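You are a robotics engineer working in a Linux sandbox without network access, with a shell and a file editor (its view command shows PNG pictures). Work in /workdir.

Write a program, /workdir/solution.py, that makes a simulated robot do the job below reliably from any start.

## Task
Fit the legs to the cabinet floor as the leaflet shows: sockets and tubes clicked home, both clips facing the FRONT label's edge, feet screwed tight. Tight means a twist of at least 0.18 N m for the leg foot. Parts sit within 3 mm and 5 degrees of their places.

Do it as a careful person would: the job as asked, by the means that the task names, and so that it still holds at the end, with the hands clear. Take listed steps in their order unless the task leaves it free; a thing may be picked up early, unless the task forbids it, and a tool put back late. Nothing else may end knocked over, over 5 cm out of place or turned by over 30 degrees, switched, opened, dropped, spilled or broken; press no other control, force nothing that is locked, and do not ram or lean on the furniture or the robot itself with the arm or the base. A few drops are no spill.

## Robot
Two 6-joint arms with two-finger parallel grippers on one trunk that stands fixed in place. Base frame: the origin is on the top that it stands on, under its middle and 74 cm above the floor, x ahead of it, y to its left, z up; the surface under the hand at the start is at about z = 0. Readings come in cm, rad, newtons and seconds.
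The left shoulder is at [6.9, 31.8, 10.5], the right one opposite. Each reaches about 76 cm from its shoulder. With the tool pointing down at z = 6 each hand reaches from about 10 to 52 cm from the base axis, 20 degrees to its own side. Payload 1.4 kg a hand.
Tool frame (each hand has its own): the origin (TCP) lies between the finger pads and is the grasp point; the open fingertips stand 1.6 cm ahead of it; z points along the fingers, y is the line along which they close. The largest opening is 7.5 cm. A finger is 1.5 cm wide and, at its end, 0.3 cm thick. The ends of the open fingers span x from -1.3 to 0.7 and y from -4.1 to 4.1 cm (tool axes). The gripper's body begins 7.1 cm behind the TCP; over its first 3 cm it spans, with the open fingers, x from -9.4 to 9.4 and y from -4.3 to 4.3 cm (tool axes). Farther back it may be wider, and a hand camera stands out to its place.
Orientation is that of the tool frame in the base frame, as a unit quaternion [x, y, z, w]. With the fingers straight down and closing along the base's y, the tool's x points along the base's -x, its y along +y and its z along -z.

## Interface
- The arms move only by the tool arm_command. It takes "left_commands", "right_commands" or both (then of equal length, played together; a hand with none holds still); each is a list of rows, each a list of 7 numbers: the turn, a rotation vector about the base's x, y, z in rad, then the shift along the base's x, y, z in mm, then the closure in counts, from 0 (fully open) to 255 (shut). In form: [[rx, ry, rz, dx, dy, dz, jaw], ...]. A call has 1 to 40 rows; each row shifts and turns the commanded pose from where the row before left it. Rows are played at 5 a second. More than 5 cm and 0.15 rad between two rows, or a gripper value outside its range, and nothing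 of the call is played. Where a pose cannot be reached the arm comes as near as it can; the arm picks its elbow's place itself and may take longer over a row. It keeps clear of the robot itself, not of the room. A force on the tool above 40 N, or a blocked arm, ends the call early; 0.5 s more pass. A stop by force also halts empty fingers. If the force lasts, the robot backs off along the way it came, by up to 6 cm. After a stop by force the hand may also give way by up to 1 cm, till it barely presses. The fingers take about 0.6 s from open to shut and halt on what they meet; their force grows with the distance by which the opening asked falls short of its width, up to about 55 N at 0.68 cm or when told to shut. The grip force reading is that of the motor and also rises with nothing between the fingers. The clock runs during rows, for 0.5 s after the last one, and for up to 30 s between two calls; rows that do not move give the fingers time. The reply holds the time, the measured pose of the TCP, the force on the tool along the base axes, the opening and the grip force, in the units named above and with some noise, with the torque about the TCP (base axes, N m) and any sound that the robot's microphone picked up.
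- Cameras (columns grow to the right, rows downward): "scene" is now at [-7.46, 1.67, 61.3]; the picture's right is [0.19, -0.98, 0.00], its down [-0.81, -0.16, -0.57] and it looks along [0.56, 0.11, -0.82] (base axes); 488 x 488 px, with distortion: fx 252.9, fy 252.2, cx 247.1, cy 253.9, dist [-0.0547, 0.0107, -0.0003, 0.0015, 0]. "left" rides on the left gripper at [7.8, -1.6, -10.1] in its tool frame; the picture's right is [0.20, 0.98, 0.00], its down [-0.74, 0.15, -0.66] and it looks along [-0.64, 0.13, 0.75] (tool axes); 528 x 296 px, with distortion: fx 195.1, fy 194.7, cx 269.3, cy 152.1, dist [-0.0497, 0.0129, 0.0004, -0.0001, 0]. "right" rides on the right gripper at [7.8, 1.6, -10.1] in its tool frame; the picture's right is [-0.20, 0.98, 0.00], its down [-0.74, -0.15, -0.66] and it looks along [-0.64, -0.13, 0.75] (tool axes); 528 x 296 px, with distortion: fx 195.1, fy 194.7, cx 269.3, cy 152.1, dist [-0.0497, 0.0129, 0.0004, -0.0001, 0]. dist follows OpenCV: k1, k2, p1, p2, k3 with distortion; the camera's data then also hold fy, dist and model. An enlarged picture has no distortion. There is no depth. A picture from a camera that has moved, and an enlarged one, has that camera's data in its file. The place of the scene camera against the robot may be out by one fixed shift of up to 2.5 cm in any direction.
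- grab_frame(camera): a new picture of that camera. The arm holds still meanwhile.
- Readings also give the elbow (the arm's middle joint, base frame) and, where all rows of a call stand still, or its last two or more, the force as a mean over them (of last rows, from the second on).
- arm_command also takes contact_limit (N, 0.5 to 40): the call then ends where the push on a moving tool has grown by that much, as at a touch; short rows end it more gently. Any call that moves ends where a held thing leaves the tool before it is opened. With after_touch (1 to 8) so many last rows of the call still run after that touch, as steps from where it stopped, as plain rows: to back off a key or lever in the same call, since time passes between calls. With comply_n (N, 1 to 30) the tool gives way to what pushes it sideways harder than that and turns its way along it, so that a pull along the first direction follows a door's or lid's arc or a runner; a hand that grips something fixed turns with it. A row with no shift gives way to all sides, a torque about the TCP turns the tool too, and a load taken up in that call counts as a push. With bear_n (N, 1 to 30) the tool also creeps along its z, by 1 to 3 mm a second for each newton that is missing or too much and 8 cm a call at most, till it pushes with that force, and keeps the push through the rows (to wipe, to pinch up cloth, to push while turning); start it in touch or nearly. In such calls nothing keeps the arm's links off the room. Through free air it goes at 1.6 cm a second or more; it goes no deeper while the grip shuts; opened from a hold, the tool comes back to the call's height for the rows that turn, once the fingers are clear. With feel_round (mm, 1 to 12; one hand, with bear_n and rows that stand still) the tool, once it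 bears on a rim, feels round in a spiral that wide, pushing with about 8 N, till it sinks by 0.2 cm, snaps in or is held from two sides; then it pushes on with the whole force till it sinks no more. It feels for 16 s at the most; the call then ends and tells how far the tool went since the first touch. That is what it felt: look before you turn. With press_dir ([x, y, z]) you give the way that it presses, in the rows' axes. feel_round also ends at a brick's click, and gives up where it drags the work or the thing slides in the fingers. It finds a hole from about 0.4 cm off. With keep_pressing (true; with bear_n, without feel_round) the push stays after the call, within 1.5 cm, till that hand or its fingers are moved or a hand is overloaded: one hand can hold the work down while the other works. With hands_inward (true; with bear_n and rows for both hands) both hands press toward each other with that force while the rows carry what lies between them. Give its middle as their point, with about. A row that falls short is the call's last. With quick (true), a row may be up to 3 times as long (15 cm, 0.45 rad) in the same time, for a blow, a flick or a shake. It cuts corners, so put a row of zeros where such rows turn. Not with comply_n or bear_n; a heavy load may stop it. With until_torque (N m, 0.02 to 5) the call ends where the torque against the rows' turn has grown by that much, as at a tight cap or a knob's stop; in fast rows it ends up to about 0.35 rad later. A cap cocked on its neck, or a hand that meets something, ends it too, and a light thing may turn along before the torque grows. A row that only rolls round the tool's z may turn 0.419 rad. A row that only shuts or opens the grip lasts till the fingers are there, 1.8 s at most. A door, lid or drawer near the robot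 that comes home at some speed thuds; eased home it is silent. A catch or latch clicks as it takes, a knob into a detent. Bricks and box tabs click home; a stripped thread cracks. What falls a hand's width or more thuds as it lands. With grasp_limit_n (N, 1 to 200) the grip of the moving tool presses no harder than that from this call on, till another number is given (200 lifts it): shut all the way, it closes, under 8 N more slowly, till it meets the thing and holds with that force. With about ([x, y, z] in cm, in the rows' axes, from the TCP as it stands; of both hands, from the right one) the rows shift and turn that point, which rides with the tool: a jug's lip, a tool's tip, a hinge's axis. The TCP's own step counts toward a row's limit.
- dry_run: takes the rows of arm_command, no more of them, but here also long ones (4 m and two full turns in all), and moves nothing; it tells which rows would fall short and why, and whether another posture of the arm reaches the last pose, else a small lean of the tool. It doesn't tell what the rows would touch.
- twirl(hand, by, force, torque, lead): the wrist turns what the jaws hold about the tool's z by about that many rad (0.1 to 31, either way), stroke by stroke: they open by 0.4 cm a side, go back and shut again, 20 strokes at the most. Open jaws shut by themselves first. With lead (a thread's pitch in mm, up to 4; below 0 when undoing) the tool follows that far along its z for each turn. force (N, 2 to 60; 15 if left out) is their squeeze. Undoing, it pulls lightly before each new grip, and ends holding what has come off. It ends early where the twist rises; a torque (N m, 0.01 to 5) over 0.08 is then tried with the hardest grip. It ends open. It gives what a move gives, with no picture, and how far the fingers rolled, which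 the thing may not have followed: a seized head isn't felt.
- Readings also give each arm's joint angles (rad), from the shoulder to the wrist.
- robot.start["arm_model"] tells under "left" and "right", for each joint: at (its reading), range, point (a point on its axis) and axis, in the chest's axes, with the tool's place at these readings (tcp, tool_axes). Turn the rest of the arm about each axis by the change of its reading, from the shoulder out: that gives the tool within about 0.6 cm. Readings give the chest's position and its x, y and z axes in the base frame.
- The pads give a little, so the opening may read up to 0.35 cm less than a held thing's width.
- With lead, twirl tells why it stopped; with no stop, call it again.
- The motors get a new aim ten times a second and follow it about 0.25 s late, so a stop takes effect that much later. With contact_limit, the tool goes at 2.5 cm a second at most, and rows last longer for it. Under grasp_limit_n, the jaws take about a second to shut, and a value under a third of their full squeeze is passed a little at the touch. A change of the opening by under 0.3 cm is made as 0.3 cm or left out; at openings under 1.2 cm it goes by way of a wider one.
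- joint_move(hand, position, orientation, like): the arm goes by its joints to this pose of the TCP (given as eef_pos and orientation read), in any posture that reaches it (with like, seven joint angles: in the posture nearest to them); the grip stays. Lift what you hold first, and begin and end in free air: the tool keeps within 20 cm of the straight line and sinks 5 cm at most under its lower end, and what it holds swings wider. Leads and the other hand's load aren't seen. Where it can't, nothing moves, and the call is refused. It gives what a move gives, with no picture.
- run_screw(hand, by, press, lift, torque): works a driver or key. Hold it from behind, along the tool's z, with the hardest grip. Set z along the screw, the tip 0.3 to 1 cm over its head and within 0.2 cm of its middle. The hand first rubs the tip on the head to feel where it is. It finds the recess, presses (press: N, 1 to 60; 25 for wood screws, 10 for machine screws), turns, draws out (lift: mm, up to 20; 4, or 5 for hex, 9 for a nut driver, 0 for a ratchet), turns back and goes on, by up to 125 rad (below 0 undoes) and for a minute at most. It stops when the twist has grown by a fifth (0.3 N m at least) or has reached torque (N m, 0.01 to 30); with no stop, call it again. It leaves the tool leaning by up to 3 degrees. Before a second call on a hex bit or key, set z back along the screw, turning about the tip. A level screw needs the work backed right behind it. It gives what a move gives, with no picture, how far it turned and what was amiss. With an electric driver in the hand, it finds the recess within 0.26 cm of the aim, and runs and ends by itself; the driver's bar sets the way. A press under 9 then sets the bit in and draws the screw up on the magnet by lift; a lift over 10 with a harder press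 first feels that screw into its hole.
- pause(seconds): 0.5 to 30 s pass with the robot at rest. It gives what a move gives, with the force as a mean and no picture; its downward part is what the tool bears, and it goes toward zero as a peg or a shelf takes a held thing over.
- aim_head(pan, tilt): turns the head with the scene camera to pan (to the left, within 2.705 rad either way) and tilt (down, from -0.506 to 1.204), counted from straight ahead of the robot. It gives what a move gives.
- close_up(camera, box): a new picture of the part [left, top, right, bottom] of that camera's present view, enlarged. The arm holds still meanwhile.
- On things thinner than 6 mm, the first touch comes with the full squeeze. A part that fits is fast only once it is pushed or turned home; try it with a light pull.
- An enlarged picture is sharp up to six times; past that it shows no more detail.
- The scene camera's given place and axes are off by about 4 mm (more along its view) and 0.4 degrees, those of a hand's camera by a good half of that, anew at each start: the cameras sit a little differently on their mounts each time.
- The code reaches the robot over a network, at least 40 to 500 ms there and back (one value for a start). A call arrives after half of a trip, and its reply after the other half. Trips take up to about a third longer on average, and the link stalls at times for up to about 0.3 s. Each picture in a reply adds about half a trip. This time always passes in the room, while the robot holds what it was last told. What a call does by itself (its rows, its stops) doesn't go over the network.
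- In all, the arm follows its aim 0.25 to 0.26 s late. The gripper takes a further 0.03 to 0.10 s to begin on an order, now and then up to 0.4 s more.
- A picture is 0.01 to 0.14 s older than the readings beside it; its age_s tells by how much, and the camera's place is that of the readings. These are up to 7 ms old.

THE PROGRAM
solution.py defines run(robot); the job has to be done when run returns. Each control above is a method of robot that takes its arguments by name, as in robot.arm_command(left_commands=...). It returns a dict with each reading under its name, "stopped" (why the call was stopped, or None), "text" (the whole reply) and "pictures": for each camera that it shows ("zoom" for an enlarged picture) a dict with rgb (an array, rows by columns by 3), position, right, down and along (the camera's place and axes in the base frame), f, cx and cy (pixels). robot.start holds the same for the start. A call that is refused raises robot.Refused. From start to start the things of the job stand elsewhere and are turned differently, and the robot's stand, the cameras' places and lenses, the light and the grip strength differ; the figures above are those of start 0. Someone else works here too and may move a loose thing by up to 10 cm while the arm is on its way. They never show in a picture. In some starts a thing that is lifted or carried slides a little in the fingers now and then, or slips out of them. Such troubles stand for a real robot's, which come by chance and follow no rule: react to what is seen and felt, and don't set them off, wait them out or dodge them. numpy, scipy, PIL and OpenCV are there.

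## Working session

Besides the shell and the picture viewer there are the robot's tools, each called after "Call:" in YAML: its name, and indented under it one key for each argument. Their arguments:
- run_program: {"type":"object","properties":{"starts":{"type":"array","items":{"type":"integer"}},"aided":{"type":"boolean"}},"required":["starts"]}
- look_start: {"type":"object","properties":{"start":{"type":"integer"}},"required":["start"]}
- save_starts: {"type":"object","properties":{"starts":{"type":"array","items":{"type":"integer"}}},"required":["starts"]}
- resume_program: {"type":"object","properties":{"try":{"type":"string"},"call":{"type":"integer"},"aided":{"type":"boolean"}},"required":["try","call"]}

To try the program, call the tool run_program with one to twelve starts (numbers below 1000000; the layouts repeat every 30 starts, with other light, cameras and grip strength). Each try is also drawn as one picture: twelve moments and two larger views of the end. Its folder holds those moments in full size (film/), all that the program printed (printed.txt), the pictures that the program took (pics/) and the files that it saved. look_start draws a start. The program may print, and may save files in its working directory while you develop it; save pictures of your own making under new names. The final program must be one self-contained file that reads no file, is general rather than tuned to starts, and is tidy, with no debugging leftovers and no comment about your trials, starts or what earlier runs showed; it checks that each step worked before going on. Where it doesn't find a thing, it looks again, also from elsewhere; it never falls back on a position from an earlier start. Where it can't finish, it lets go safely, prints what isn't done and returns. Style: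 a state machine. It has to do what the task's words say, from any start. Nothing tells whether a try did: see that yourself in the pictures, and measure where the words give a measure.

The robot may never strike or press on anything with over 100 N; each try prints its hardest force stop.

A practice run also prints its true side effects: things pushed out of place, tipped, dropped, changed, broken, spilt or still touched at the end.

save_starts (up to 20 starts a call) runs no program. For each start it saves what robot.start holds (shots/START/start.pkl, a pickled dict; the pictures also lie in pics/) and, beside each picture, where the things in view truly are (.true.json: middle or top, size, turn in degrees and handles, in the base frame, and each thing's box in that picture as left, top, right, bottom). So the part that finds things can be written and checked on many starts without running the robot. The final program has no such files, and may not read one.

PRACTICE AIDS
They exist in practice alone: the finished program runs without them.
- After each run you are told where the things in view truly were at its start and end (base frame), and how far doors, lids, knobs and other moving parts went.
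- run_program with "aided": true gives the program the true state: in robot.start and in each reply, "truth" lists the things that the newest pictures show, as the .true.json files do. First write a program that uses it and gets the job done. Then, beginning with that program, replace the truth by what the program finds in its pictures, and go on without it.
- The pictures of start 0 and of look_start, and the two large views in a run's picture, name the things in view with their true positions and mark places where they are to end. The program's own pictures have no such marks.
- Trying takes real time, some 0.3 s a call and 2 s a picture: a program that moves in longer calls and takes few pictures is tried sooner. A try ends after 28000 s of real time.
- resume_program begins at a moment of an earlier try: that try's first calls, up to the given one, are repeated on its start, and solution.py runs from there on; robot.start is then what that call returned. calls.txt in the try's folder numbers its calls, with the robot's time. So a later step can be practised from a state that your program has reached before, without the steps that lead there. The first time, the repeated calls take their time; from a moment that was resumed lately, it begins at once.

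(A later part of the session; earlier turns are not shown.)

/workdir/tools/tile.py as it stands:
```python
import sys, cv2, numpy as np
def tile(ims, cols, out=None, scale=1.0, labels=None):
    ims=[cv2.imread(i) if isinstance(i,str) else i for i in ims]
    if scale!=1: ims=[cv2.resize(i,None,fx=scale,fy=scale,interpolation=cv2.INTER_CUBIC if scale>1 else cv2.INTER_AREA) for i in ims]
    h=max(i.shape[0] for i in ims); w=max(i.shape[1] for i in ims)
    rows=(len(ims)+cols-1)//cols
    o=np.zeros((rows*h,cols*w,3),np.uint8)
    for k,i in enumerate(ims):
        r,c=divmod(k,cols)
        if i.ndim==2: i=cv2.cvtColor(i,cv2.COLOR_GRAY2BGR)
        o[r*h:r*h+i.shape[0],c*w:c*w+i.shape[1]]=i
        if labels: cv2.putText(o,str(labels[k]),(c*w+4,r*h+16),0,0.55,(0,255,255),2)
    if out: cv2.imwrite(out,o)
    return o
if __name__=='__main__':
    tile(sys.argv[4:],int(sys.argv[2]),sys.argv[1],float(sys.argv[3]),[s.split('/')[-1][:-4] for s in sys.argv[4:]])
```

View /workdir/view/a.png

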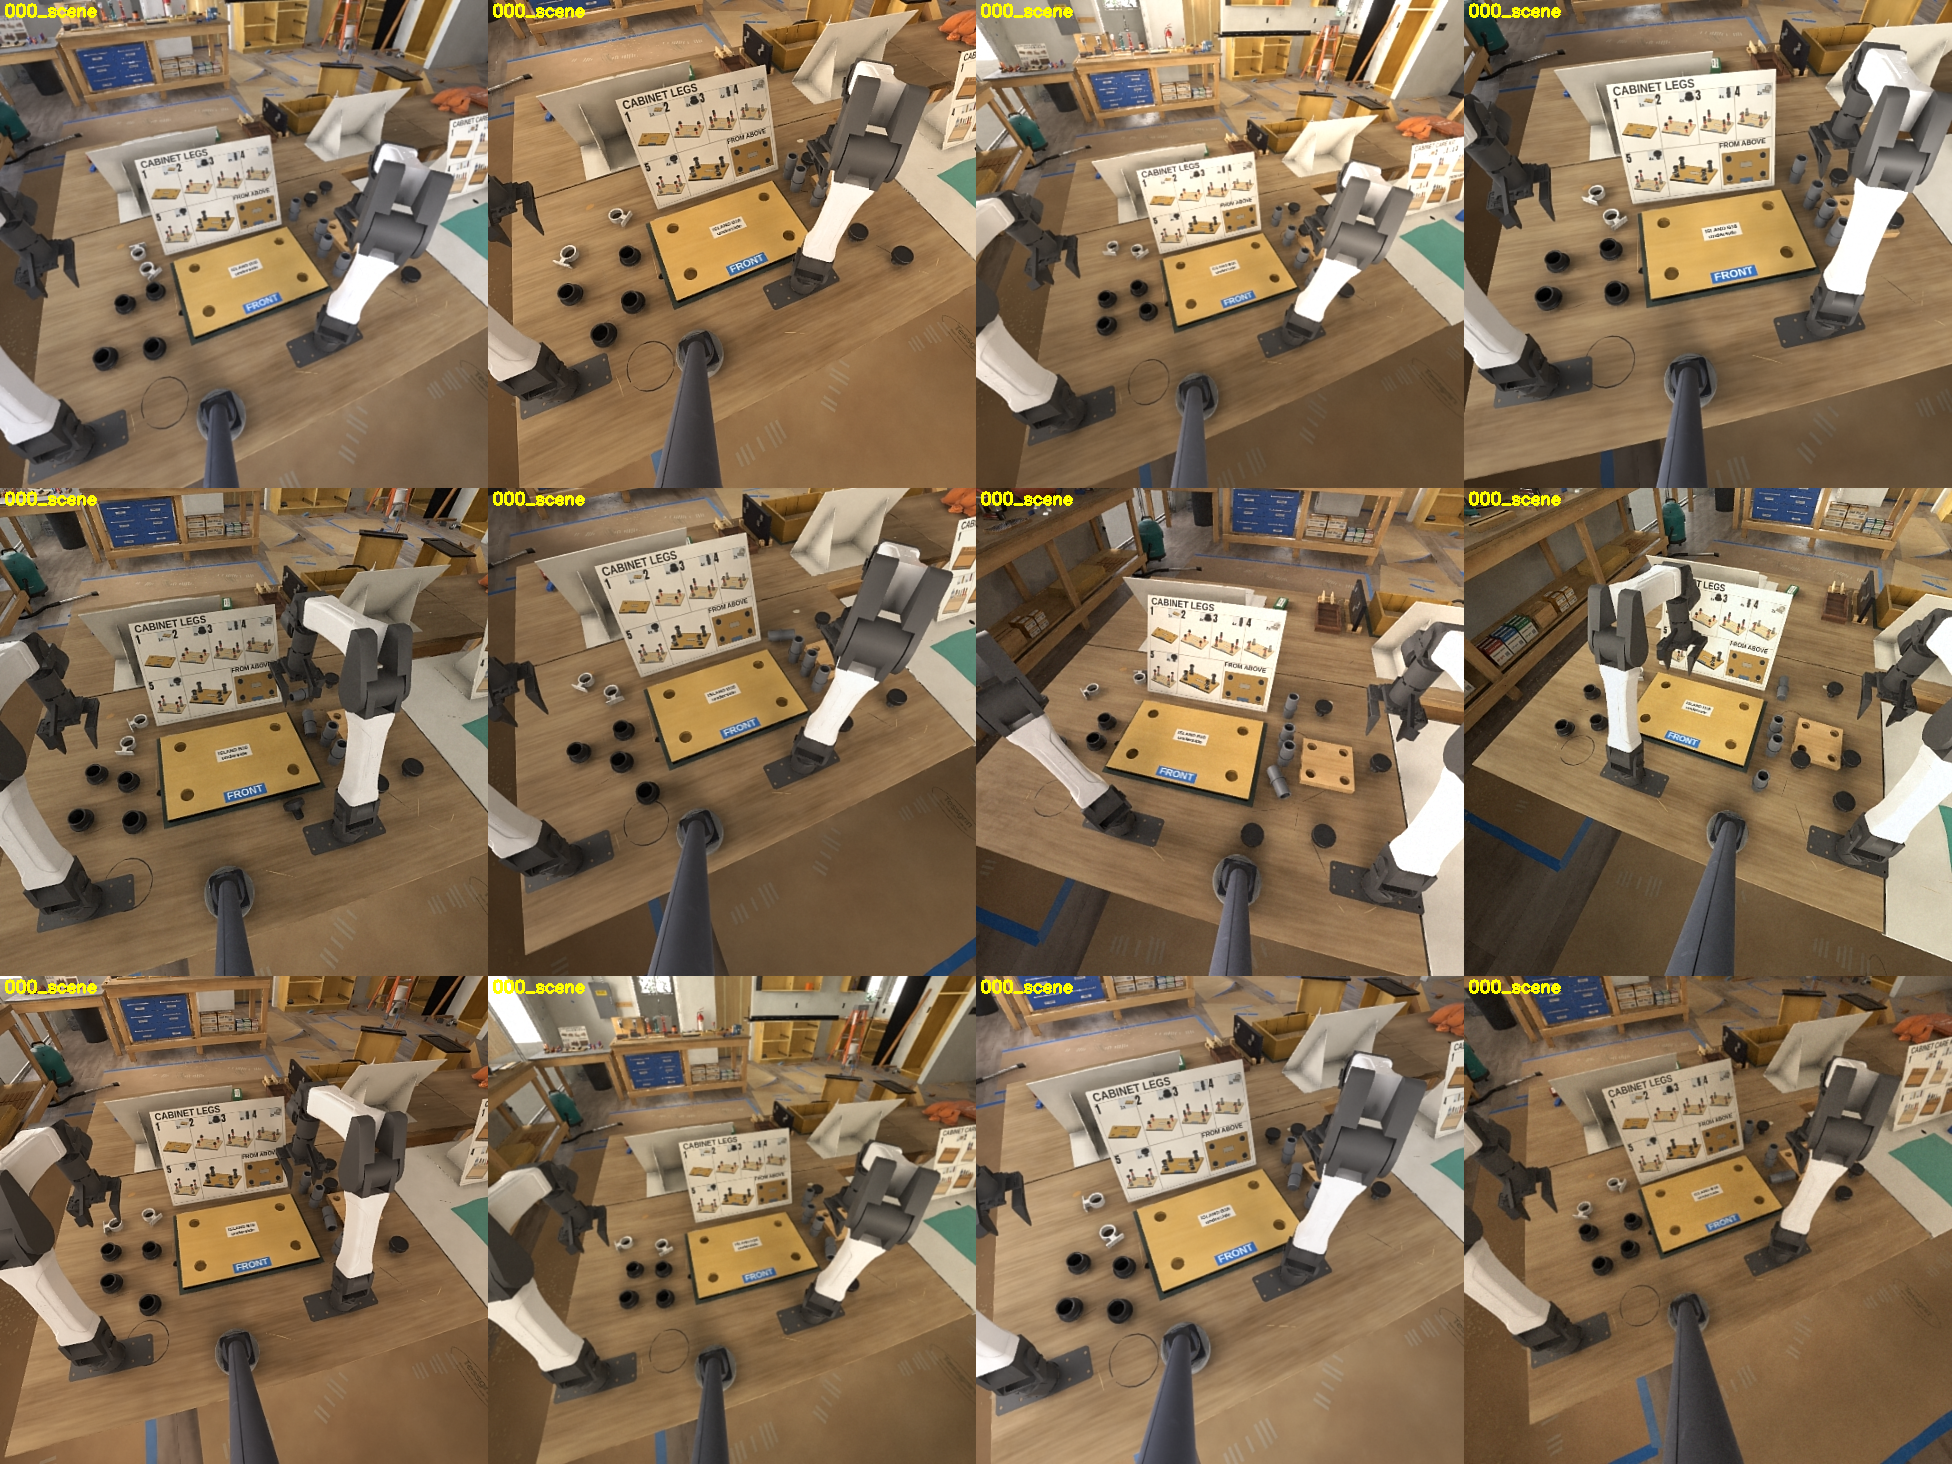

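```bash
cd /workdir; cat > solution.py <<'E'
import time, os, sys, numpy as np
def run(robot):
    print(os.getcwd(), os.listdir('.'), sys.version)
    print([a for a in dir(robot) if not a.startswith('__')])
    print(robot.start.keys()); print(robot.start.get('truth'))
    t=time.time()
    r=robot.arm_command(right_commands=[[0,0,0,0,0,10,0]]*3)
    print(time.time()-t, type(r), r.keys(), type(r['pictures']), list(r['pictures'].keys())); print(r['text'])
    t=time.time()
    r=robot.arm_command(right_commands=[[0,0,0,-10,20,0,0]]*5)
    print(time.time()-t); print(r['text'])
    t=time.time()
    r=robot.arm_command(right_commands=[[0,0,0,0,0,0,0]]*40)
    print(time.time()-t); print(r['text'])
    t=time.time()
    r=robot.dry_run(right_commands=[[0,0,0,50,0,0,0]]*6)
    print(time.time()-t, r.keys()); print(r['text'])
    t=time.time()
    r=robot.pause(seconds=1)
    print(time.time()-t, r.keys()); print(r['text'])
    t=time.time()
    r=robot.aim_head(pan=-0.4,tilt=0.85)
    print(time.time()-t, r.keys(), list(r['pictures'].keys())); print(r['text'])
    t=time.time()
    r=robot.grab_frame(camera='right')
    print(time.time()-t, r.keys(), list(r['pictures'].keys())); print(r['text'])
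    t=time.time()
    r=robot.close_up(camera='scene',box=[140,120,340,320])
    print(time.time()-t, r.keys()); print(r['text'])
    r=robot.close_up(camera='right',box=[160,60,400,200])
    print(time.time()-t, r.keys()); print(r['text'],{k:(v if k!='rgb' else v.shape) for k,v in r["pictures"]["zoom"].items()})
    r=robot.close_up(camera='right',box=[200,60,300,200])
    print(time.time()-t, r.keys()); print(r['text'],{k:(v if k!='rgb' else v.shape) for k,v in r["pictures"]["zoom"].items()})
    print(r.get('truth'))
E
```

```text
(no output)
```

Call:
run_program:
  starts: [0]
  aided: true

```text
start 0: the program ran to its end; ended at 16 s after 10 calls; force stops 0; side effects: none; picture: runs/004_start0/film.png
truly, at the start (base frame, cm): cabinet floor middle [32.0, 21.0, 1.1], turned -90.0 degrees; toe kick clip middle [51.9, 47.6, 0.9], turned -55.0 degrees; toe kick clip middle [54.1, 59.2, 0.9], turned 138.0 degrees; leg socket middle [19.4, 50.9, 1.9], turned 71.0 degrees; leg tube middle [14.5, 5.3, 2.1], turned 108.0 degrees; leg foot middle [26.4, -33.5, 2.3], turned 7.0 degrees; leg socket middle [27.1, 64.6, 1.9], turned -88.0 degrees; leg tube middle [32.5, -7.3, 4.4], turned -105.0 degrees; leg foot middle [11.2, -13.7, 2.3], turned 25.0 degrees; leg socket middle [32.8, 47.3, 1.9], turned -88.0 degrees; leg tube middle [39.4, -4.9, 4.4], turned -99.0 degrees; leg foot middle [53.2, -10.2, 2.3], turned 92.0 degrees; leg socket middle [30.7, 55.7, 1.9], turned -69.0 degrees; leg tube middle [45.8, -4.8, 4.4], turned -89.0 degrees; leg foot middle [54.5, -21.9, 2.3], turned 148.0 degrees; foot holder middle [34.5, -18.5, 1.1], turned -90.0 degrees
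truly, at the end (base frame, cm): cabinet floor middle [32.0, 21.0, 1.1], turned -90.0 degrees; toe kick clip middle [51.9, 47.6, 0.9], turned -55.0 degrees; toe kick clip middle [54.1, 59.2, 0.9], turned 138.0 degrees; leg socket middle [19.4, 50.9, 1.9], turned 71.0 degrees; leg tube middle [14.5, 5.3, 2.1], turned 108.0 degrees; leg foot middle [26.4, -33.5, 2.3], turned 7.0 degrees; leg socket middle [27.1, 64.6, 1.9], turned -88.0 degrees; leg tube middle [32.5, -7.3, 4.4], turned -105.0 degrees; leg foot middle [11.2, -13.7, 2.3], turned 25.0 degrees; leg socket middle [32.8, 47.3, 1.9], turned -88.0 degrees; leg tube middle [39.4, -4.9, 4.4], turned -99.0 degrees; leg foot middle [53.2, -10.2, 2.3], turned 92.0 degrees; leg socket middle [30.7, 55.7, 1.9], turned -69.0 degrees; leg tube middle [45.8, -4.8, 4.4], turned -89.0 degrees; leg foot middle [54.5, -21.9, 2.3], turned 148.0 degrees; foot holder middle [34.5, -18.5, 1.1], turned -90.0 degrees
3)}
1.3428106307983398 dict_keys(['stopped', 'text', '2.08 times; it has an f, cx and cy of its own', 'truth', 'pictures'])
2.08 times; it has an f, cx and cy of its own {'position': array([ 27.4 , -18.06,  25.12]), 'right': array([ 1.996e-01,  9.799e-01, -8.000e-04]), 'down': array([ 0.7673, -0.1558,  0.6221]), 'along': array([ 0.6095, -0.1248, -0.7829]), 'f': 406.2, 'cx': 304.9, 'cy': 195.2, 'age_s': 0.019, 'rgb': (296, 528, 3)}
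[{'name': 'cabinet floor', 'centre': [32.0, 21.0, 1.1], 'size': [40.0, 26.0, 1.8], 'yaw': -90.0, 'tilt': 0, 'foot_top_z': [0.2, 2.0]}, {'name': 'toe kick clip', 'centre': [51.9, 47.6, 0.9], 'size': [5.2, 5.9, 1.8], 'yaw': -55.0, 'tilt': 0, 'foot_top_z': [0.0, 1.8]}, {'name': 'toe kick clip', 'centre': [54.1, 59.2, 0.9], 'size': [5.2, 5.9, 1.8], 'yaw': 138.0, 'tilt': 0, 'foot_top_z': [0.0, 1.8]}, {'name': 'leg socket', 'centre': [19.4, 50.9, 1.9], 'size': [5.8, 5.8, 3.7], 'yaw': 71.0, 'tilt': 0, 'foot_top_z': [0.0, 3.7]}, {'name': 'leg tube', 'centre': [14.5, 5.3, 2.1], 'size': [4.2, 4.2, 8.8], 'yaw': 108.0, 'tilt': 84, 'foot_top_z': [-0.4, 4.7]}, {'name': 'leg foot', 'centre': [26.4, -33.5, 2.3], 'size': [5.4, 5.4, 4.6], 'yaw': 7.0, 'tilt': 0, 'foot_top_z': [0.0, 4.6]}, {'name': 'leg socket', 'centre': [27.1, 64.6, 1.9], 'size': [5.8, 5.8, 3.7], 'yaw': -88.0, 'tilt': 0, 'foot_top_z': [0.0, 3.7]}, {'name': 'leg tube', 'centre': [32.5, -7.3, 4.4], 'size': [4.2, 4.2, 8.8], 'yaw': -105.0, 'tilt': 0, 'foot_top_z': [0.0, 8.8]}, {'name': 'leg foot', 'centre': [11.2, -13.7, 2.3], 'size': [5.4, 5.4, 4.6], 'yaw': 25.0, 'tilt': 0, 'foot_top_z': [0.0, 4.6]}, {'name': 'leg socket', 'centre': [32.8, 47.3, 1.9], 'size': [5.8, 5.8, 3.7], 'yaw': -88.0, 'tilt': 0, 'foot_top_z': [0.0, 3.7]}, {'name': 'leg tube', 'centre': [39.4, -4.9, 4.4], 'size': [4.2, 4.2, 8.8], 'yaw': -99.0, 'tilt': 0, 'foot_top_z': [0.0, 8.8]}, {'name': 'leg foot', 'centre': [53.2, -10.2, 2.3], 'size': [5.4, 5.4, 4.6], 'yaw': 92.0, 'tilt': 0, 'foot_top_z': [0.0, 4.6]}, {'name': 'leg socket', 'centre': [30.7, 55.7, 1.9], 'size': [5.8, 5.8, 3.7], 'yaw': -69.0, 'tilt': 0, 'foot_top_z': [0.0, 3.7]}, {'name': 'leg tube', 'centre': [45.8, -4.8, 4.4], 'size': [4.2, 4.2, 8.8], 'yaw': -89.0, 'tilt': 0, 'foot_top_z': [0.0, 8.8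]}, {'name': 'leg foot', 'centre': [54.5, -21.9, 2.3], 'size': [5.4, 5.4, 4.6], 'yaw': 148.0, 'tilt': 0, 'foot_top_z': [0.0, 4.6]}, {'name': 'foot holder', 'centre': [34.5, -18.5, 1.1], 'size': [14.0, 14.0, 2.2], 'yaw': -90.0, 'tilt': 0, 'foot_top_z': [0.0, 2.2]}]
```

```bash
cd /workdir; d=$(ls -d runs/* | tail -1); ls $d/pics; cut -c1-700 $d/printed.txt | grep -v "^left_"
```

```text
000_left.json
000_left.png
000_right.json
000_right.png
000_scene.json
000_scene.png
008_right.json
008_right.png
009_zoom.json
009_zoom.png
010_zoom.json
010_zoom.png
011_zoom.json
011_zoom.png
/workdir/runs/004_start0 ['.link', 'solution.py', 'printed.txt', 'pics'] 3.13.15 (main, Aug  5 2026, 12:25:43) [GCC 15.3.0]
['Refused', '_answer', '_n', 'start']
dict_keys(['stopped', 'text', 't', 'left_eef_pos', 'left_orientation', 'left_ft_force', 'left_moment', 'left_width', 'left_finger_force', 'left_joint angles', 'left_elbow', 'right_eef_pos', 'right_orientation', 'right_ft_force', 'right_moment', 'right_width', 'right_finger_force', 'right_joint angles', 'right_elbow', 'chest position', 'chest axes', 'head pan, tilt', 'truth', 'pictures', 'arm_model'])
[{'name': 'cabinet floor', 'centre': [32.0, 21.0, 1.1], 'size': [40.0, 26.0, 1.8], 'yaw': -90.0, 'tilt': 0, 'foot_top_z': [0.2, 2.0]}, {'name': 'toe kick clip', 'centre': [51.9, 47.6, 0.9], 'size': [5.2, 5.9, 1.8], 'yaw': -55.0, 'tilt': 0, 'foot_top_z': [0.0, 1.8]}, {'name': 'toe kick clip', 'centre': [54.1, 59.2, 0.9], 'size': [5.2, 5.9, 1.8], 'yaw': 138.0, 'tilt': 0, 'foot_top_z': [0.0, 1.8]}, {'name': 'leg socket', 'centre': [19.4, 50.9, 1.9], 'size': [5.8, 5.8, 3.7], 'yaw': 71.0, 'tilt': 0, 'foot_top_z': [0.0, 3.7]}, {'name': 'leg tube', 'centre': [14.5, 5.3, 2.1], 'size': [4.2, 4.2, 8.8], 'yaw': 108.0, 'tilt': 84, 'foot_top_z': [-0.4, 4.7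]}, {'name': 'leg foot', 'centre': [26.4, -33.5, 
0.7808916568756104 <class 'dict'> dict_keys(['stopped', 'text', 't', 'left_eef_pos', 'left_orientation', 'left_ft_force', 'left_moment', 'left_width', 'left_finger_force', 'left_joint angles', 'left_elbow', 'right_eef_pos', 'right_orientation', 'right_ft_force', 'right_moment', 'right_width', 'right_finger_force', 'right_joint angles', 'right_elbow', "right joints allow a turn about the tool's z of", 'chest position', 'chest axes', 'head pan, tilt', 'truth', 'pictures']) <class 'dict'> []
t: 1.2
right_eef_pos: [39.61, -29.34, 14.43]
right_orientation: [0.004, 1.0, 0.008, -0.009]
right_ft_force: [-6.3, -0.1, -3.9]
right_moment: [0.02, -0.05, 0.04]
right_width: 7.49
right_finger_force: 0.1
right_joint angles: [0.01, 0.454, 0.0, 1.192, 1.513, 1.555, 0.017]
right_elbow: [19.62, -29.89, 34.2]
right joints allow a turn about the tool's z of: [0.0, 0.0]
chest position: [0.02, 0.02, 10.5]
chest axes: [[1.0, 0.0, 0.0], [0.0, 1.0, 0.0], [0.0, 0.0, 1.0]]
head pan, tilt: [0.192, 0.962]
1.0672595500946045
t: 2.9
right_eef_pos: [34.88, -19.69, 14.83]
right_orientation: [-0.008, 1.0, 0.004, -0.023]
right_ft_force: [7.4, 1.4, 2.5]
right_moment: [-0.04, 0.06, 0.03]
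right_width: 7.49
right_finger_force: 0.1
right_joint angles: [0.293, 0.34, 0.0, 1.34, 1.501, 1.55, 0.276]
right_elbow: [16.39, -26.92, 35.39]
right joints allow a turn about the tool's z of: [1.745, -2.443]
chest position: [0.02, 0.02, 10.5]
chest axes: [[1.0, 0.0, 0.0], [0.0, 1.0, 0.0], [0.0, 0.0, 1.0]]
head pan, tilt: [0.192, 0.962]
4.788461446762085
t: 11.5
right_eef_pos: [34.88, -19.57, 14.76]
right_orientation: [-0.002, 1.0, 0.004, -0.021]
right_ft_force: [5.7, -0.2, 1.0]
right_mean force: [6.31, 1.2, 2.55]
right_moment: [-0.02, 0.04, 0.08]
right_width: 7.49
right_finger_force: 0.0
right_joint angles: [0.295, 0.339, 0.0, 1.346, 1.496, 1.55, 0.29]
right_elbow: [16.31, -26.9, 35.39]
right joints allow a turn about the tool's z of: [1.745, -2.443]
chest position: [0.02, 0.02, 10.5]
chest axes: [[1.0, 0.0, 0.0], [0.0, 1.0, 0.0], [0.0, 0.0, 1.0]]
head pan, tilt: [0.192, 0.962]
0.3650236129760742 dict_keys(['stopped', 'text', 'right hand would fall short', 'truth', 'pictures'])
right hand would fall short: row 1, 2, 3, 4, 5, 6 (row 1: joint 4 at its end (1 is at the shoulder); short by 1.4 cm and 0.0 rad; no clear posture reaches the last pose from here)
0.8764176368713379 dict_keys(['stopped', 'text', 't', 'left_eef_pos', 'left_orientation', 'left_ft_force', 'left_mean force', 'left_moment', 'left_width', 'left_finger_force', 'left_joint angles', 'left_elbow', 'right_eef_pos', 'right_orientation', 'right_ft_force', 'right_mean force', 'right_moment', 'right_width', 'right_finger_force', 'right_joint angles', 'right_elbow', 'chest position', 'chest axes', 'head pan, tilt', 'truth', 'pictures'])
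t: 13.3
right_eef_pos: [34.87, -19.56, 14.76]
right_orientation: [-0.002, 1.0, 0.004, -0.021]
right_ft_force: [4.9, 1.9, 2.3]
right_mean force: [5.68, 0.93, 2.03]
right_moment: [-0.03, 0.04, 0.08]
right_width: 7.49
right_finger_force: 0.0
right_joint angles: [0.295, 0.339, 0.0, 1.346, 1.496, 1.55, 0.291]
right_elbow: [16.31, -26.9, 35.39]
chest position: [0.02, 0.02, 10.5]
chest axes: [[1.0, 0.0, 0.0], [0.0, 1.0, 0.0], [0.0, 0.0, 1.0]]
head pan, tilt: [0.192, 0.962]
0.8316535949707031 dict_keys(['stopped', 'text', 't', 'left_eef_pos', 'left_orientation', 'left_ft_force', 'left_moment', 'left_width', 'left_finger_force', 'left_joint angles', 'left_elbow', 'right_eef_pos', 'right_orientation', 'right_ft_force', 'right_moment', 'right_width', 'right_finger_force', 'right_joint angles', 'right_elbow', 'chest position', 'chest axes', 'head pan, tilt', 'truth', 'pictures']) []
t: 14.9
right_eef_pos: [34.86, -19.56, 14.77]
right_orientation: [-0.002, 1.0, 0.004, -0.021]
right_ft_force: [5.4, 1.0, 1.8]
right_moment: [-0.03, 0.01, 0.1]
right_width: 7.49
right_finger_force: 0.0
right_joint angles: [0.295, 0.339, 0.0, 1.346, 1.496, 1.55, 0.291]
right_elbow: [16.31, -26.9, 35.39]
chest position: [0.02, 0.02, 10.5]
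chest axes: [[1.0, 0.0, 0.0], [0.0, 1.0, 0.0], [0.0, 0.0, 1.0]]
head pan, tilt: [-0.398, 0.852]
0.46085214614868164 dict_keys(['stopped', 'text', 'taken', 'truth', 'pictures']) ['right']
taken
0.5477480888366699 dict_keys(['stopped', 'text', '2.38 times; it has an f, cx and cy of its own', 'truth', 'pictures'])
2.38 times; it has an f, cx and cy of its own
0.947561502456665 dict_keys(['stopped', 'text', '2.05 times; it has an f, cx and cy of its own', 'truth', 'pictures'])
2.05 times; it has an f, cx and cy of its own {'position': array([ 27.4 , -18.06,  25.12]), 'right': array([ 1.996e-01,  9.799e-01, -8.000e-04]), 'down': array([ 0.7673, -0.1558,  0.6221]), 'along': array([ 0.6094, -0.1248, -0.7829]), 'f': 400.8, 'cx': 240.6, 'cy': 195.3, 'age_s': 0.041, 'rgb': (296, 528, 3)}
1.3428106307983398 dict_keys(['stopped', 'text', '2.08 times; it has an f, cx and cy of its own', 'truth', 'pictures'])
2.08 times; it has an f, cx and cy of its own {'position': array([ 27.4 , -18.06,  25.12]), 'right': array([ 1.996e-01,  9.799e-01, -8.000e-04]), 'down': array([ 0.7673, -0.1558,  0.6221]), 'along': array([ 0.6095, -0.1248, -0.7829]), 'f': 406.2, 'cx': 304.9, 'cy': 195.2, 'age_s': 0.019, 'rgb': (296, 528, 3)}
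[{'name': 'cabinet floor', 'centre': [32.0, 21.0, 1.1], 'size': [40.0, 26.0, 1.8], 'yaw': -90.0, 'tilt': 0, 'foot_top_z': [0.2, 2.0]}, {'name': 'toe kick clip', 'centre': [51.9, 47.6, 0.9], 'size': [5.2, 5.9, 1.8], 'yaw': -55.0, 'tilt': 0, 'foot_top_z': [0.0, 1.8]}, {'name': 'toe kick clip', 'centre': [54.1, 59.2, 0.9], 'size': [5.2, 5.9, 1.8], 'yaw': 138.0, 'tilt': 0, 'foot_top_z': [0.0, 1.8]}, {'name': 'leg socket', 'centre': [19.4, 50.9, 1.9], 'size': [5.8, 5.8, 3.7], 'yaw': 71.0, 'tilt': 0, 'foot_top_z': [0.0, 3.7]}, {'name': 'leg tube', 'centre': [14.5, 5.3, 2.1], 'size': [4.2, 4.2, 8.8], 'yaw': 108.0, 'tilt': 84, 'foot_top_z': [-0.4, 4.7]}, {'name': 'leg foot', 'centre': [26.4, -33.5, 
```

```bash
cd /workdir; d=runs/004_start0; python3 tools/tile.py view/a.png 2 1.6 $d/pics/008_right.png $d/pics/01*zoom.png $d/pics/009_zoom.png; python3 -c "
import cv2;print(cv2.imread('$d/film/11_16s.png').shape if __import__('os').path.exists('$d/film/11_16s.png') else __import__('os').listdir('$d/film'))"; cat $d/calls.txt
```

```text
(400, 640, 3)
1 1.2 s arm_command
2 2.9 s arm_command
3 11.5 s arm_command
4 11.7 s dry_run
5 13.3 s pause
6 14.9 s aim_head
7 15.0 s grab_frame
8 15.2 s close_up
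9 15.5 s close_up
10 15.7 s close_up
```

View /workdir/view/a.png

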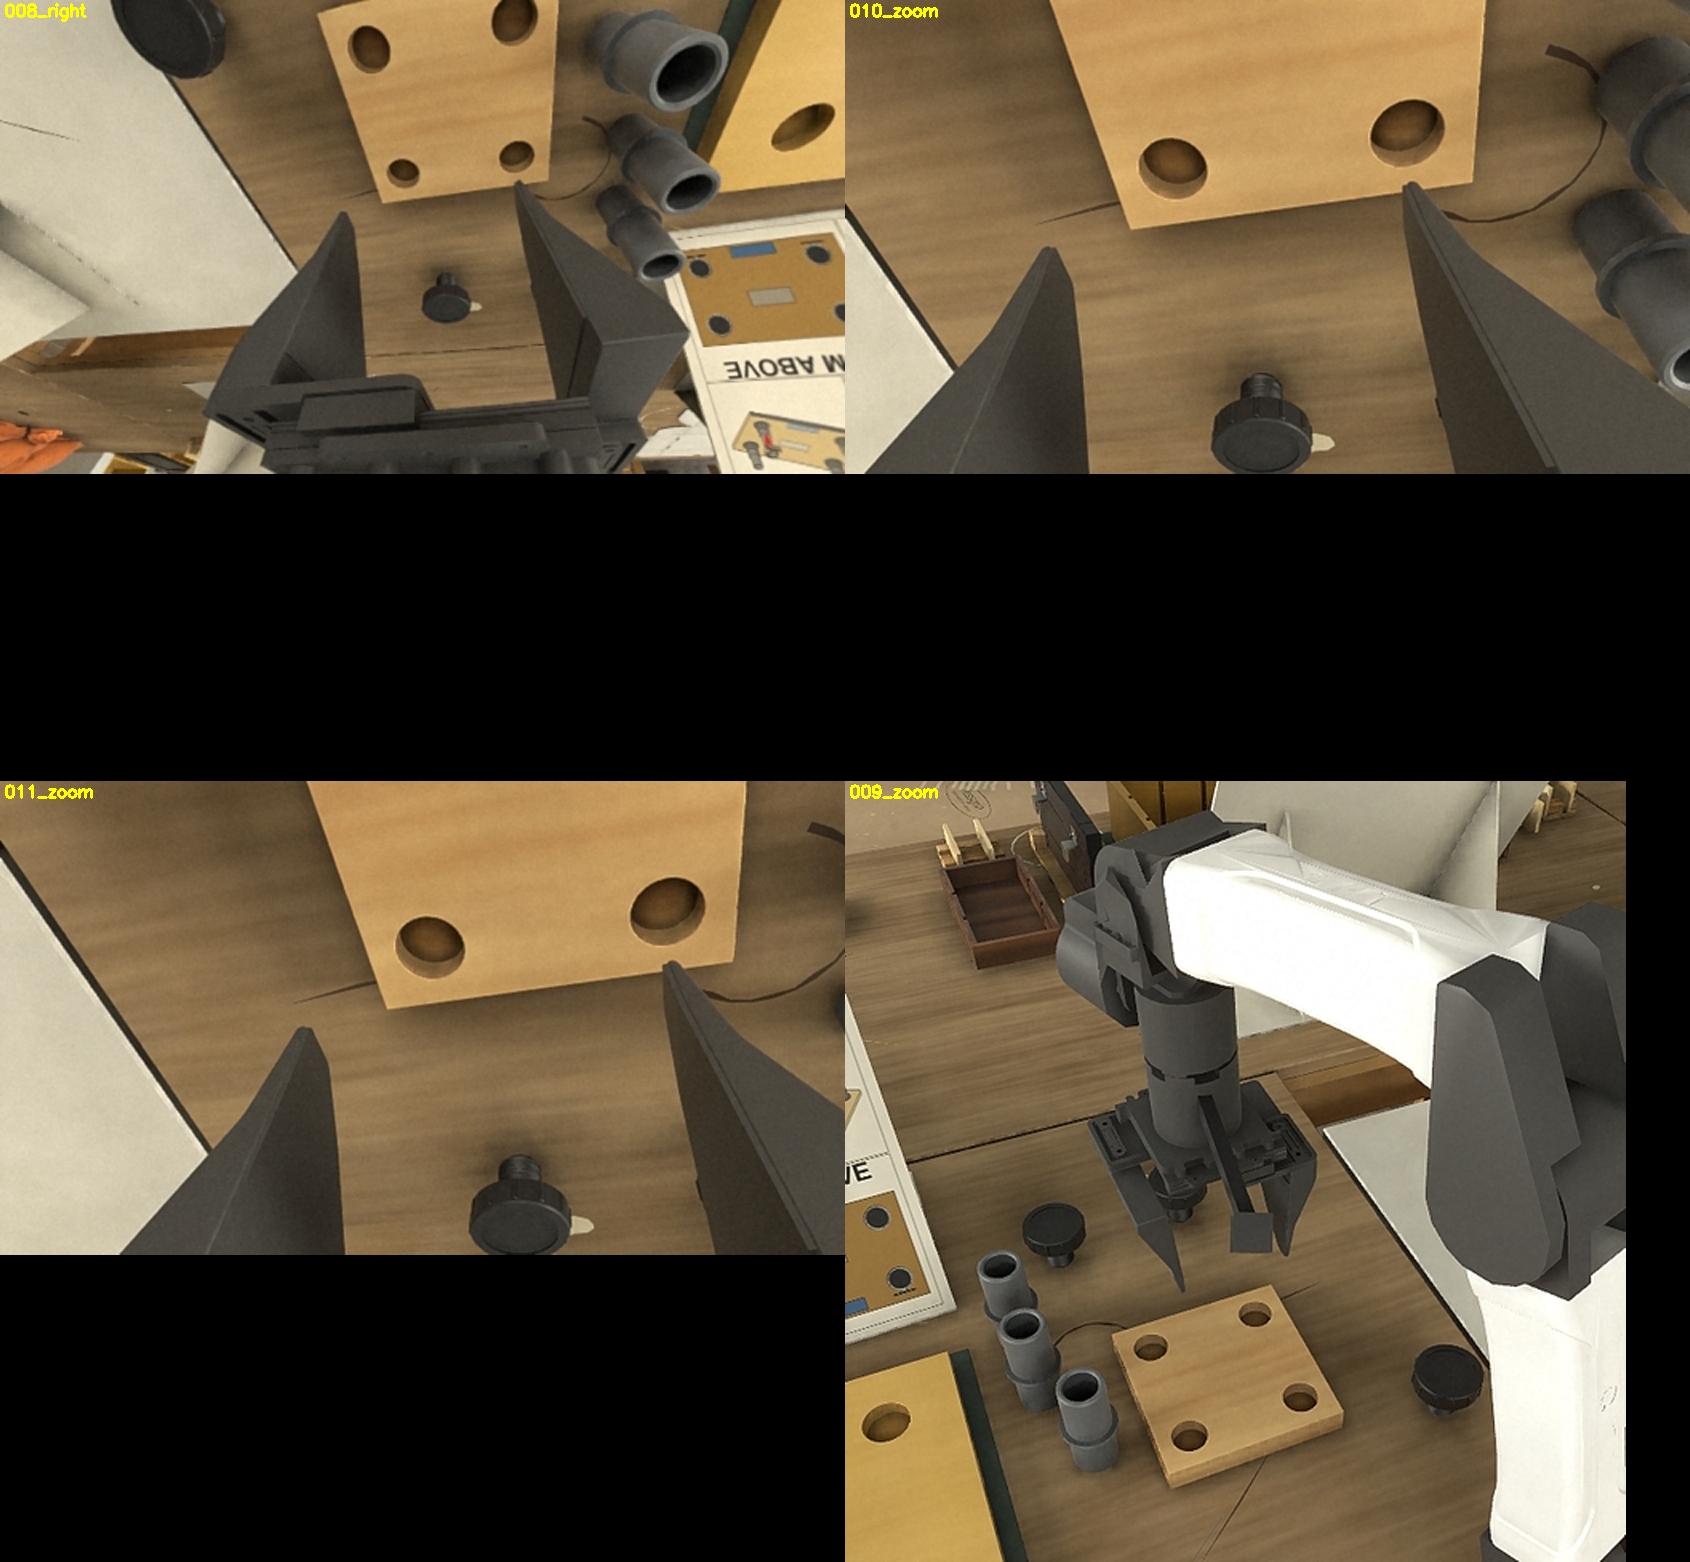

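```bash
cd /workdir; cat > tools/kin0.py <<'E'
import pickle, numpy as np
from scipy.spatial.transform import Rotation as Rot
np.set_printoptions(precision=3,suppress=True,linewidth=150)
for s in (0,1,7):
  d=pickle.load(open(f'shots/{s}/start.pkl','rb'))
  for h in ('left','right'):
    m=d['arm_model'][h]
    P=np.array(m['point']);A=np.array(m['axis']);at=np.array(m['at'])
    tcp=np.array(m['tcp']);R=np.array(m['tool_axes']).T
    q=np.array([0,0,0,np.pi/2,0,np.pi/2,0])
    for j in range(6,-1,-1):
        if j==2: continue
        r=Rot.from_rotvec(A[j]/np.linalg.norm(A[j])*(q[j]-at[j])).as_matrix()
        tcp=P[j]+r@(tcp-P[j]);R=r@R
        for k in range(j+1,7):
            P[k]=P[j]+r@(P[k]-P[j]);A[k]=r@A[k]
    print(s,h,'tcp',tcp,'R',R.T.round(3).tolist())
    if s==0: print(np.c_[P,A])
    else: print(P[[3,4,5,6]].ravel())
E
python3 tools/kin0.py
```

```text
0 left tcp [56.527 29.993 28.008] R [[0.0, -0.0, -1.0], [-0.0, 1.0, -0.0], [1.0, -0.0, 0.0]]
[[ 6.    30.    -4.09   0.     0.    -1.   ]
 [ 7.999 29.997  0.     0.     1.     0.   ]
 [ 7.999 29.997  0.     0.     0.     0.   ]
 [ 8.    29.995 26.406  0.     1.     0.   ]
 [32.499 29.998 32.407  0.     1.     0.   ]
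 [39.902 30.    36.354 -0.     0.     1.   ]
 [43.429 29.994 32.406 -1.     0.    -0.   ]]
0 right tcp [ 56.522 -30.002  28.001] R [[-0.0, 0.0, -1.0], [0.0, 1.0, 0.0], [1.0, -0.0, 0.0]]
[[  6.    -30.     -4.09    0.      0.      1.   ]
 [  8.    -30.      0.      0.      1.      0.   ]
 [  8.    -30.      0.      0.      0.      0.   ]
 [  7.994 -29.994  26.406   0.      1.     -0.   ]
 [ 32.5   -30.004  32.398   0.      1.     -0.   ]
 [ 39.898 -30.002  36.346  -0.     -0.     -1.   ]
 [ 43.423 -30.007  32.401   1.     -0.      0.   ]]
1 left tcp [56.529 29.999 28.005] R [[-0.0, -0.0, -1.0], [-0.0, 1.0, -0.0], [1.0, 0.0, -0.0]]
[ 7.998 29.993 26.406 32.5   30.003 32.406 39.906 29.998 36.352 43.43  30.003 32.404]
1 right tcp [ 56.524 -30.     27.991] R [[-0.0, -0.0, -1.0], [-0.0, 1.0, -0.0], [1.0, 0.0, -0.0]]
[  7.998 -30.     26.403  32.503 -29.994  32.4    39.894 -29.995  36.345  43.433 -30.     32.4  ]
7 left tcp [56.522 30.002 27.999] R [[-0.0, -0.0, -1.0], [0.0, 1.0, -0.0], [1.0, -0.0, -0.0]]
[ 7.997 29.999 26.406 32.497 30.003 32.397 39.889 30.003 36.348 43.428 30.    32.402]
7 right tcp [ 56.524 -29.996  28.007] R [[0.0, 0.0, -1.0], [-0.0, 1.0, 0.0], [1.0, 0.0, 0.0]]
[  7.999 -29.993  26.404  32.499 -29.993  32.404  39.9   -29.998  36.347  43.431 -30.003  32.405]
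```

```bash
cd /workdir; mkdir -p src; cat > src/a_head.py <<'E'
"""Fits four legs (socket, tube, clip, foot) to a cabinet floor. Lengths are in cm, angles in rad."""
import math

import cv2
import numpy as np
from scipy import ndimage
from scipy.optimize import least_squares
from scipy.spatial.transform import Rotation

UP = np.array([0.0, 0.0, 1.0])
HANDS = ("left", "right")


def unit(v):
    v = np.asarray(v, float)
    return v / np.maximum(np.linalg.norm(v, axis=-1, keepdims=True), 1e-12)


def turn(rotvec):
    return Rotation.from_rotvec(rotvec).as_matrix()


def rotvec(matrix):
    return Rotation.from_matrix(matrix).as_rotvec()


def wrap(angle):
    return (angle + np.pi) % (2 * np.pi) - np.pi


def turn_between(a, b):
    """The shortest rotation that takes direction a to direction b."""
    a, b = unit(a), unit(b)
    axis = np.cross(a, b)
    sine = np.linalg.norm(axis)
    if sine < 1e-9:
        return np.eye(3) if a @ b > 0 else turn(np.pi * unit(np.cross(a, [0.6, 0.8, 0.1])))
    return turn(axis / sine * math.atan2(sine, a @ b))


def angle_between(a, b):
    return math.acos(float(np.clip(unit(a) @ unit(b), -1, 1)))


class Pose:
    """A rigid placement: rotation R and position p."""

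    def __init__(self, R=None, p=None):
        self.R = np.eye(3) if R is None else np.array(R, float)
        self.p = np.zeros(3) if p is None else np.array(p, float)

    def __matmul__(self, other):
        return Pose(self.R @ other.R, self.R @ other.p + self.p)

    def __call__(self, points):
        return np.asarray(points, float) @ self.R.T + self.p

    def inv(self):
        return Pose(self.R.T, -self.R.T @ self.p)

    def shifted(self, shift):
        return Pose(self.R, self.p + shift)

    def turned(self, R, about=None):
        about = self.p if about is None else np.asarray(about, float)
        return Pose(R @ self.R, about + R @ (self.p - about))

    def toward(self, other, share):
        return Pose(turn(share * rotvec(other.R @ self.R.T)) @ self.R, self.p + share * (other.p - self.p))

    @property
    def axis(self):
        return self.R[:, 2]

    @property
    def yaw(self):
        return math.atan2(self.R[1, 0], self.R[0, 0])


def upright(p, yaw=0.0):
    return Pose(turn(UP * yaw), p)

E
cat > src/b_kin.py <<'E'

# ---------------------------------------------------------------- arm geometry

SHOULDER_OUT, UPPER_ARM, WRIST_LINK = 2.0, 26.4, 7.4
FOREARM = np.array([24.5, 6.0])
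TCP_FROM_WRIST = np.array([4.4, 0.0, 16.625])
TOOL_AT_ZERO = np.array([[0.0, 0, 1], [0, 1, 0], [-1, 0, 0]])


class Kinematics:
    """One arm. Its six angles are counted as on the right arm, with the wrist's yaw from its middle."""

    def __init__(self, model, chest):
        joints = [0, 1, 3, 4, 5, 6]
        side = np.sign(model["axis"][0][2])
        self.sign = np.array([side, 1, 1, 1, side, side])
        self.zero = np.array([0, 0, 0, 0, np.pi / 2, 0])
        ends = (np.array(model["range"])[joints] - self.zero[:, None]) * self.sign[:, None]
        self.low, self.high = ends.min(1), ends.max(1)
        self.base = np.array([model["point"][0][0], model["point"][0][1], model["point"][1][2] + chest[2]])

    def from_reading(self, angles):
        return (np.array(angles)[[0, 1, 3, 4, 5, 6]] - self.zero) * self.sign

    def to_reading(self, q):
        return np.insert(q * self.sign + self.zero, 2, 0.0).tolist()

    def chain(self, q):
        """Points on the joints' axes, the axes, and the tool's pose."""
        swing = turn([0, 0, q[0]])
        upper = swing @ turn([0, q[1], 0])
        fore = upper @ turn([0, q[2] - np.pi / 2, 0])
        link = fore @ turn([0, q[3], 0])
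        tool = link @ turn([0, 0, -q[4]]) @ turn([q[5], 0, 0]) @ TOOL_AT_ZERO
        shoulder = self.base + swing[:, 0] * SHOULDER_OUT
        elbow = shoulder + upper[:, 2] * UPPER_ARM
        knuckle = elbow + fore @ [FOREARM[0], 0, FOREARM[1]]
        wrist = knuckle + link[:, 0] * WRIST_LINK
        points = np.array([self.base, shoulder, elbow, knuckle, wrist, wrist])
        axes = np.array([UP, swing[:, 1], swing[:, 1], swing[:, 1], -link[:, 2], tool[:, 2]])
        return points, axes, Pose(tool, wrist + tool @ TCP_FROM_WRIST)

    def forward(self, q):
        return self.chain(q)[2]

    def jacobian(self, q):
        points, axes, tool = self.chain(q)
        return np.vstack([np.cross(axes, tool.p - points).T, axes.T])

    def inverse(self, R, p):
        """Joint angles and the room left to the nearest limit (below 0: out of reach); takes arrays of poses."""
        wrist = p - R @ TCP_FROM_WRIST - self.base
        swing = np.arctan2(wrist[..., 1], wrist[..., 0])
        out = np.stack([np.cos(swing), np.sin(swing), 0 * swing], -1)
        side = np.stack([-np.sin(swing), np.cos(swing), 0 * swing], -1)
        along = R[..., 2]
        pitch = np.arctan2(-along[..., 2], (along * out).sum(-1))
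        yaw = -np.arcsin(np.clip((along * side).sum(-1), -1, 1))
        link_up = out * np.sin(pitch)[..., None] + UP * np.cos(pitch)[..., None]
        roll = np.arctan2((R[..., 1] * link_up).sum(-1), -(R[..., 0] * link_up).sum(-1))
        r = np.hypot(wrist[..., 0], wrist[..., 1]) - SHOULDER_OUT - WRIST_LINK * np.cos(pitch)
        h = wrist[..., 2] + WRIST_LINK * np.sin(pitch)
        span, fore = np.hypot(r, h), np.linalg.norm(FOREARM)
        bend = np.arccos(np.clip((span ** 2 - UPPER_ARM ** 2 - fore ** 2) / (2 * UPPER_ARM * fore), -1, 1))
        shoulder = np.arctan2(r, h) - np.arctan2(fore * np.sin(bend), UPPER_ARM + fore * np.cos(bend))
        elbow = bend + math.atan2(FOREARM[1], FOREARM[0])
        q = np.stack([swing, shoulder, elbow, pitch + np.pi / 2 - shoulder - elbow, yaw, roll], -1)
        room = np.minimum(q - self.low, self.high - q).min(-1)
        return q, np.minimum(room, np.minimum(0.5 * (bend - 0.3), 0.1 * (r + WRIST_LINK * np.cos(pitch) - 6.0)))

    def solve(self, pose):
        return self.inverse(pose.R, pose.p)

E
cat > tools/lib.py <<'E'
import glob,os
_src=''.join(open(f).read() for f in sorted(glob.glob('/workdir/src/[a-y]_*.py')))
open('/tmp/libsrc.py','w').write(_src)
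exec(compile(_src,'/tmp/libsrc.py','exec'))
import pickle,json,sys,time
np.set_printoptions(precision=3,suppress=True,linewidth=170)
from tile import tile
E
cat > tools/reach.py <<'E'
from lib import *
d=pickle.load(open('shots/1/start.pkl','rb'))
for h in HANDS:
    K=Kinematics(d['arm_model'][h],d['chest position'])
    q=K.from_reading(d[h+'_joint angles']); T=K.forward(q)
    print(T.p,d[h+'_eef_pos'],Rotation.from_matrix(T.R).as_quat(),d[h+'_orientation'],K.low,K.high)
    for k in range(3):
        q=np.random.uniform([-1,0,1,0,-1,-2],[1,1,2,1,1,2]); print(np.abs(K.solve(K.forward(q))[0]-q).max())
down=np.diag([-1.,1,-1])
for tilt in (0,3,6,10,20,30,45):
  print('tilt',tilt)
  out=[]
  for z in (2,4,6,8,10,12,13,14,15,16,17,18,20):
    r=np.arange(5,80,0.25)
    res=[]
    for yaws in ([0],np.radians(np.arange(-180,180,2))):
        ok=np.zeros(len(r),bool)
        for y in yaws:
            R=turn([0,-np.radians(tilt),0])@turn([0,0,y])@down
            p=np.c_[6+r,-30+0*r,z+0*r]
            ok|=K.inverse(np.broadcast_to(R,(len(r),3,3)),p)[1]>0.0
        res.append((r[ok].min(),r[ok].max()) if ok.any() else (0,0))
    out.append(f"z{z}:{res[0][1]:.0f}/{res[1][1]:.1f}")
  print('  ',' '.join(out))
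E
cd /workdir && PYTHONPATH=tools python3 tools/reach.py
```

```text
Traceback (most recent call last):
  File "/workdir/tools/reach.py", line 1, in <module>
    from lib import *
  File "/workdir/tools/lib.py", line 4, in <module>
    exec(compile(_src,'/tmp/libsrc.py','exec'))
    ~~~~^^^^^^^^^^^^^^^^^^^^^^^^^^^^^^^^^^^^^^^
  File "/tmp/libsrc.py", line 4, in <module>
    import cv2
ModuleNotFoundError: No module named 'cv2'
```

```bash
cd /workdir && echo $PYTHONPATH; python3 tools/reach.py
```

```text
[39.883 29.336 12.318] [39.89, 29.33, 12.31] [-0.001  1.    -0.006 -0.003] [-0.002, 1.0, -0.006, -0.003] [-3.019 -1.536  0.035 -1.536 -1.536 -2.059] [2.583 2.059 3.054 1.536 1.536 2.059]
2.220446049250313e-16
4.440892098500626e-16
4.440892098500626e-16
[ 28.95  -43.788  12.525] [28.94, -43.81, 12.53] [ 0.011  1.    -0.002 -0.004] [0.011, 1.0, -0.002, -0.004] [-2.583 -1.536  0.035 -1.536 -1.536 -2.059] [3.019 2.059 3.054 1.536 1.536 2.059]
8.881784197001252e-16
8.881784197001252e-16
4.440892098500626e-16
tilt 0
   z2:46/52.8 z4:46/52.0 z6:44/51.0 z8:43/49.5 z10:41/47.8 z12:39/45.5 z13:38/44.2 z14:36/42.8 z15:34/41.0 z16:32/38.8 z17:30/36.0 z18:23/30.0 z20:0/0.0
tilt 3
   z2:47/54.0 z4:46/53.2 z6:46/52.5 z8:45/51.5 z10:43/50.0 z12:41/48.0 z13:40/47.0 z14:39/45.8 z15:37/44.2 z16:36/42.8 z17:34/40.8 z18:31/38.2 z20:0/0.0
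tilt 6
   z2:48/55.2 z4:48/54.8 z6:47/54.0 z8:46/53.0 z10:45/52.0 z12:43/50.5 z13:42/49.5 z14:41/48.5 z15:40/47.2 z16:38/46.0 z17:37/44.5 z18:35/42.8 z20:28/37.8
tilt 10
   z2:50/57.0 z4:50/56.5 z6:49/55.8 z8:48/54.8 z10:47/54.0 z12:46/52.8 z13:45/52.2 z14:44/51.5 z15:43/50.5 z16:42/49.5 z17:40/48.2 z18:39/47.0 z20:35/43.8
tilt 20
   z2:54/61.2 z4:54/60.8 z6:53/60.0 z8:52/59.2 z10:51/58.5 z12:50/57.5 z13:50/57.0 z14:49/56.5 z15:48/56.0 z16:48/55.2 z17:47/54.8 z18:46/54.0 z20:44/52.5
tilt 30
   z2:59/65.5 z4:58/65.0 z6:58/64.5 z8:57/63.8 z10:56/63.0 z12:55/62.0 z13:54/61.5 z14:54/61.0 z15:53/60.5 z16:52/60.0 z17:52/59.5 z18:51/58.8 z20:50/57.5
tilt 45
   z2:66/70.8 z4:65/70.5 z6:64/70.2 z8:64/69.8 z10:63/69.0 z12:62/68.5 z13:62/68.0 z14:61/67.8 z15:60/67.2 z16:60/66.8 z17:59/66.2 z18:59/66.0 z20:57/64.8
```

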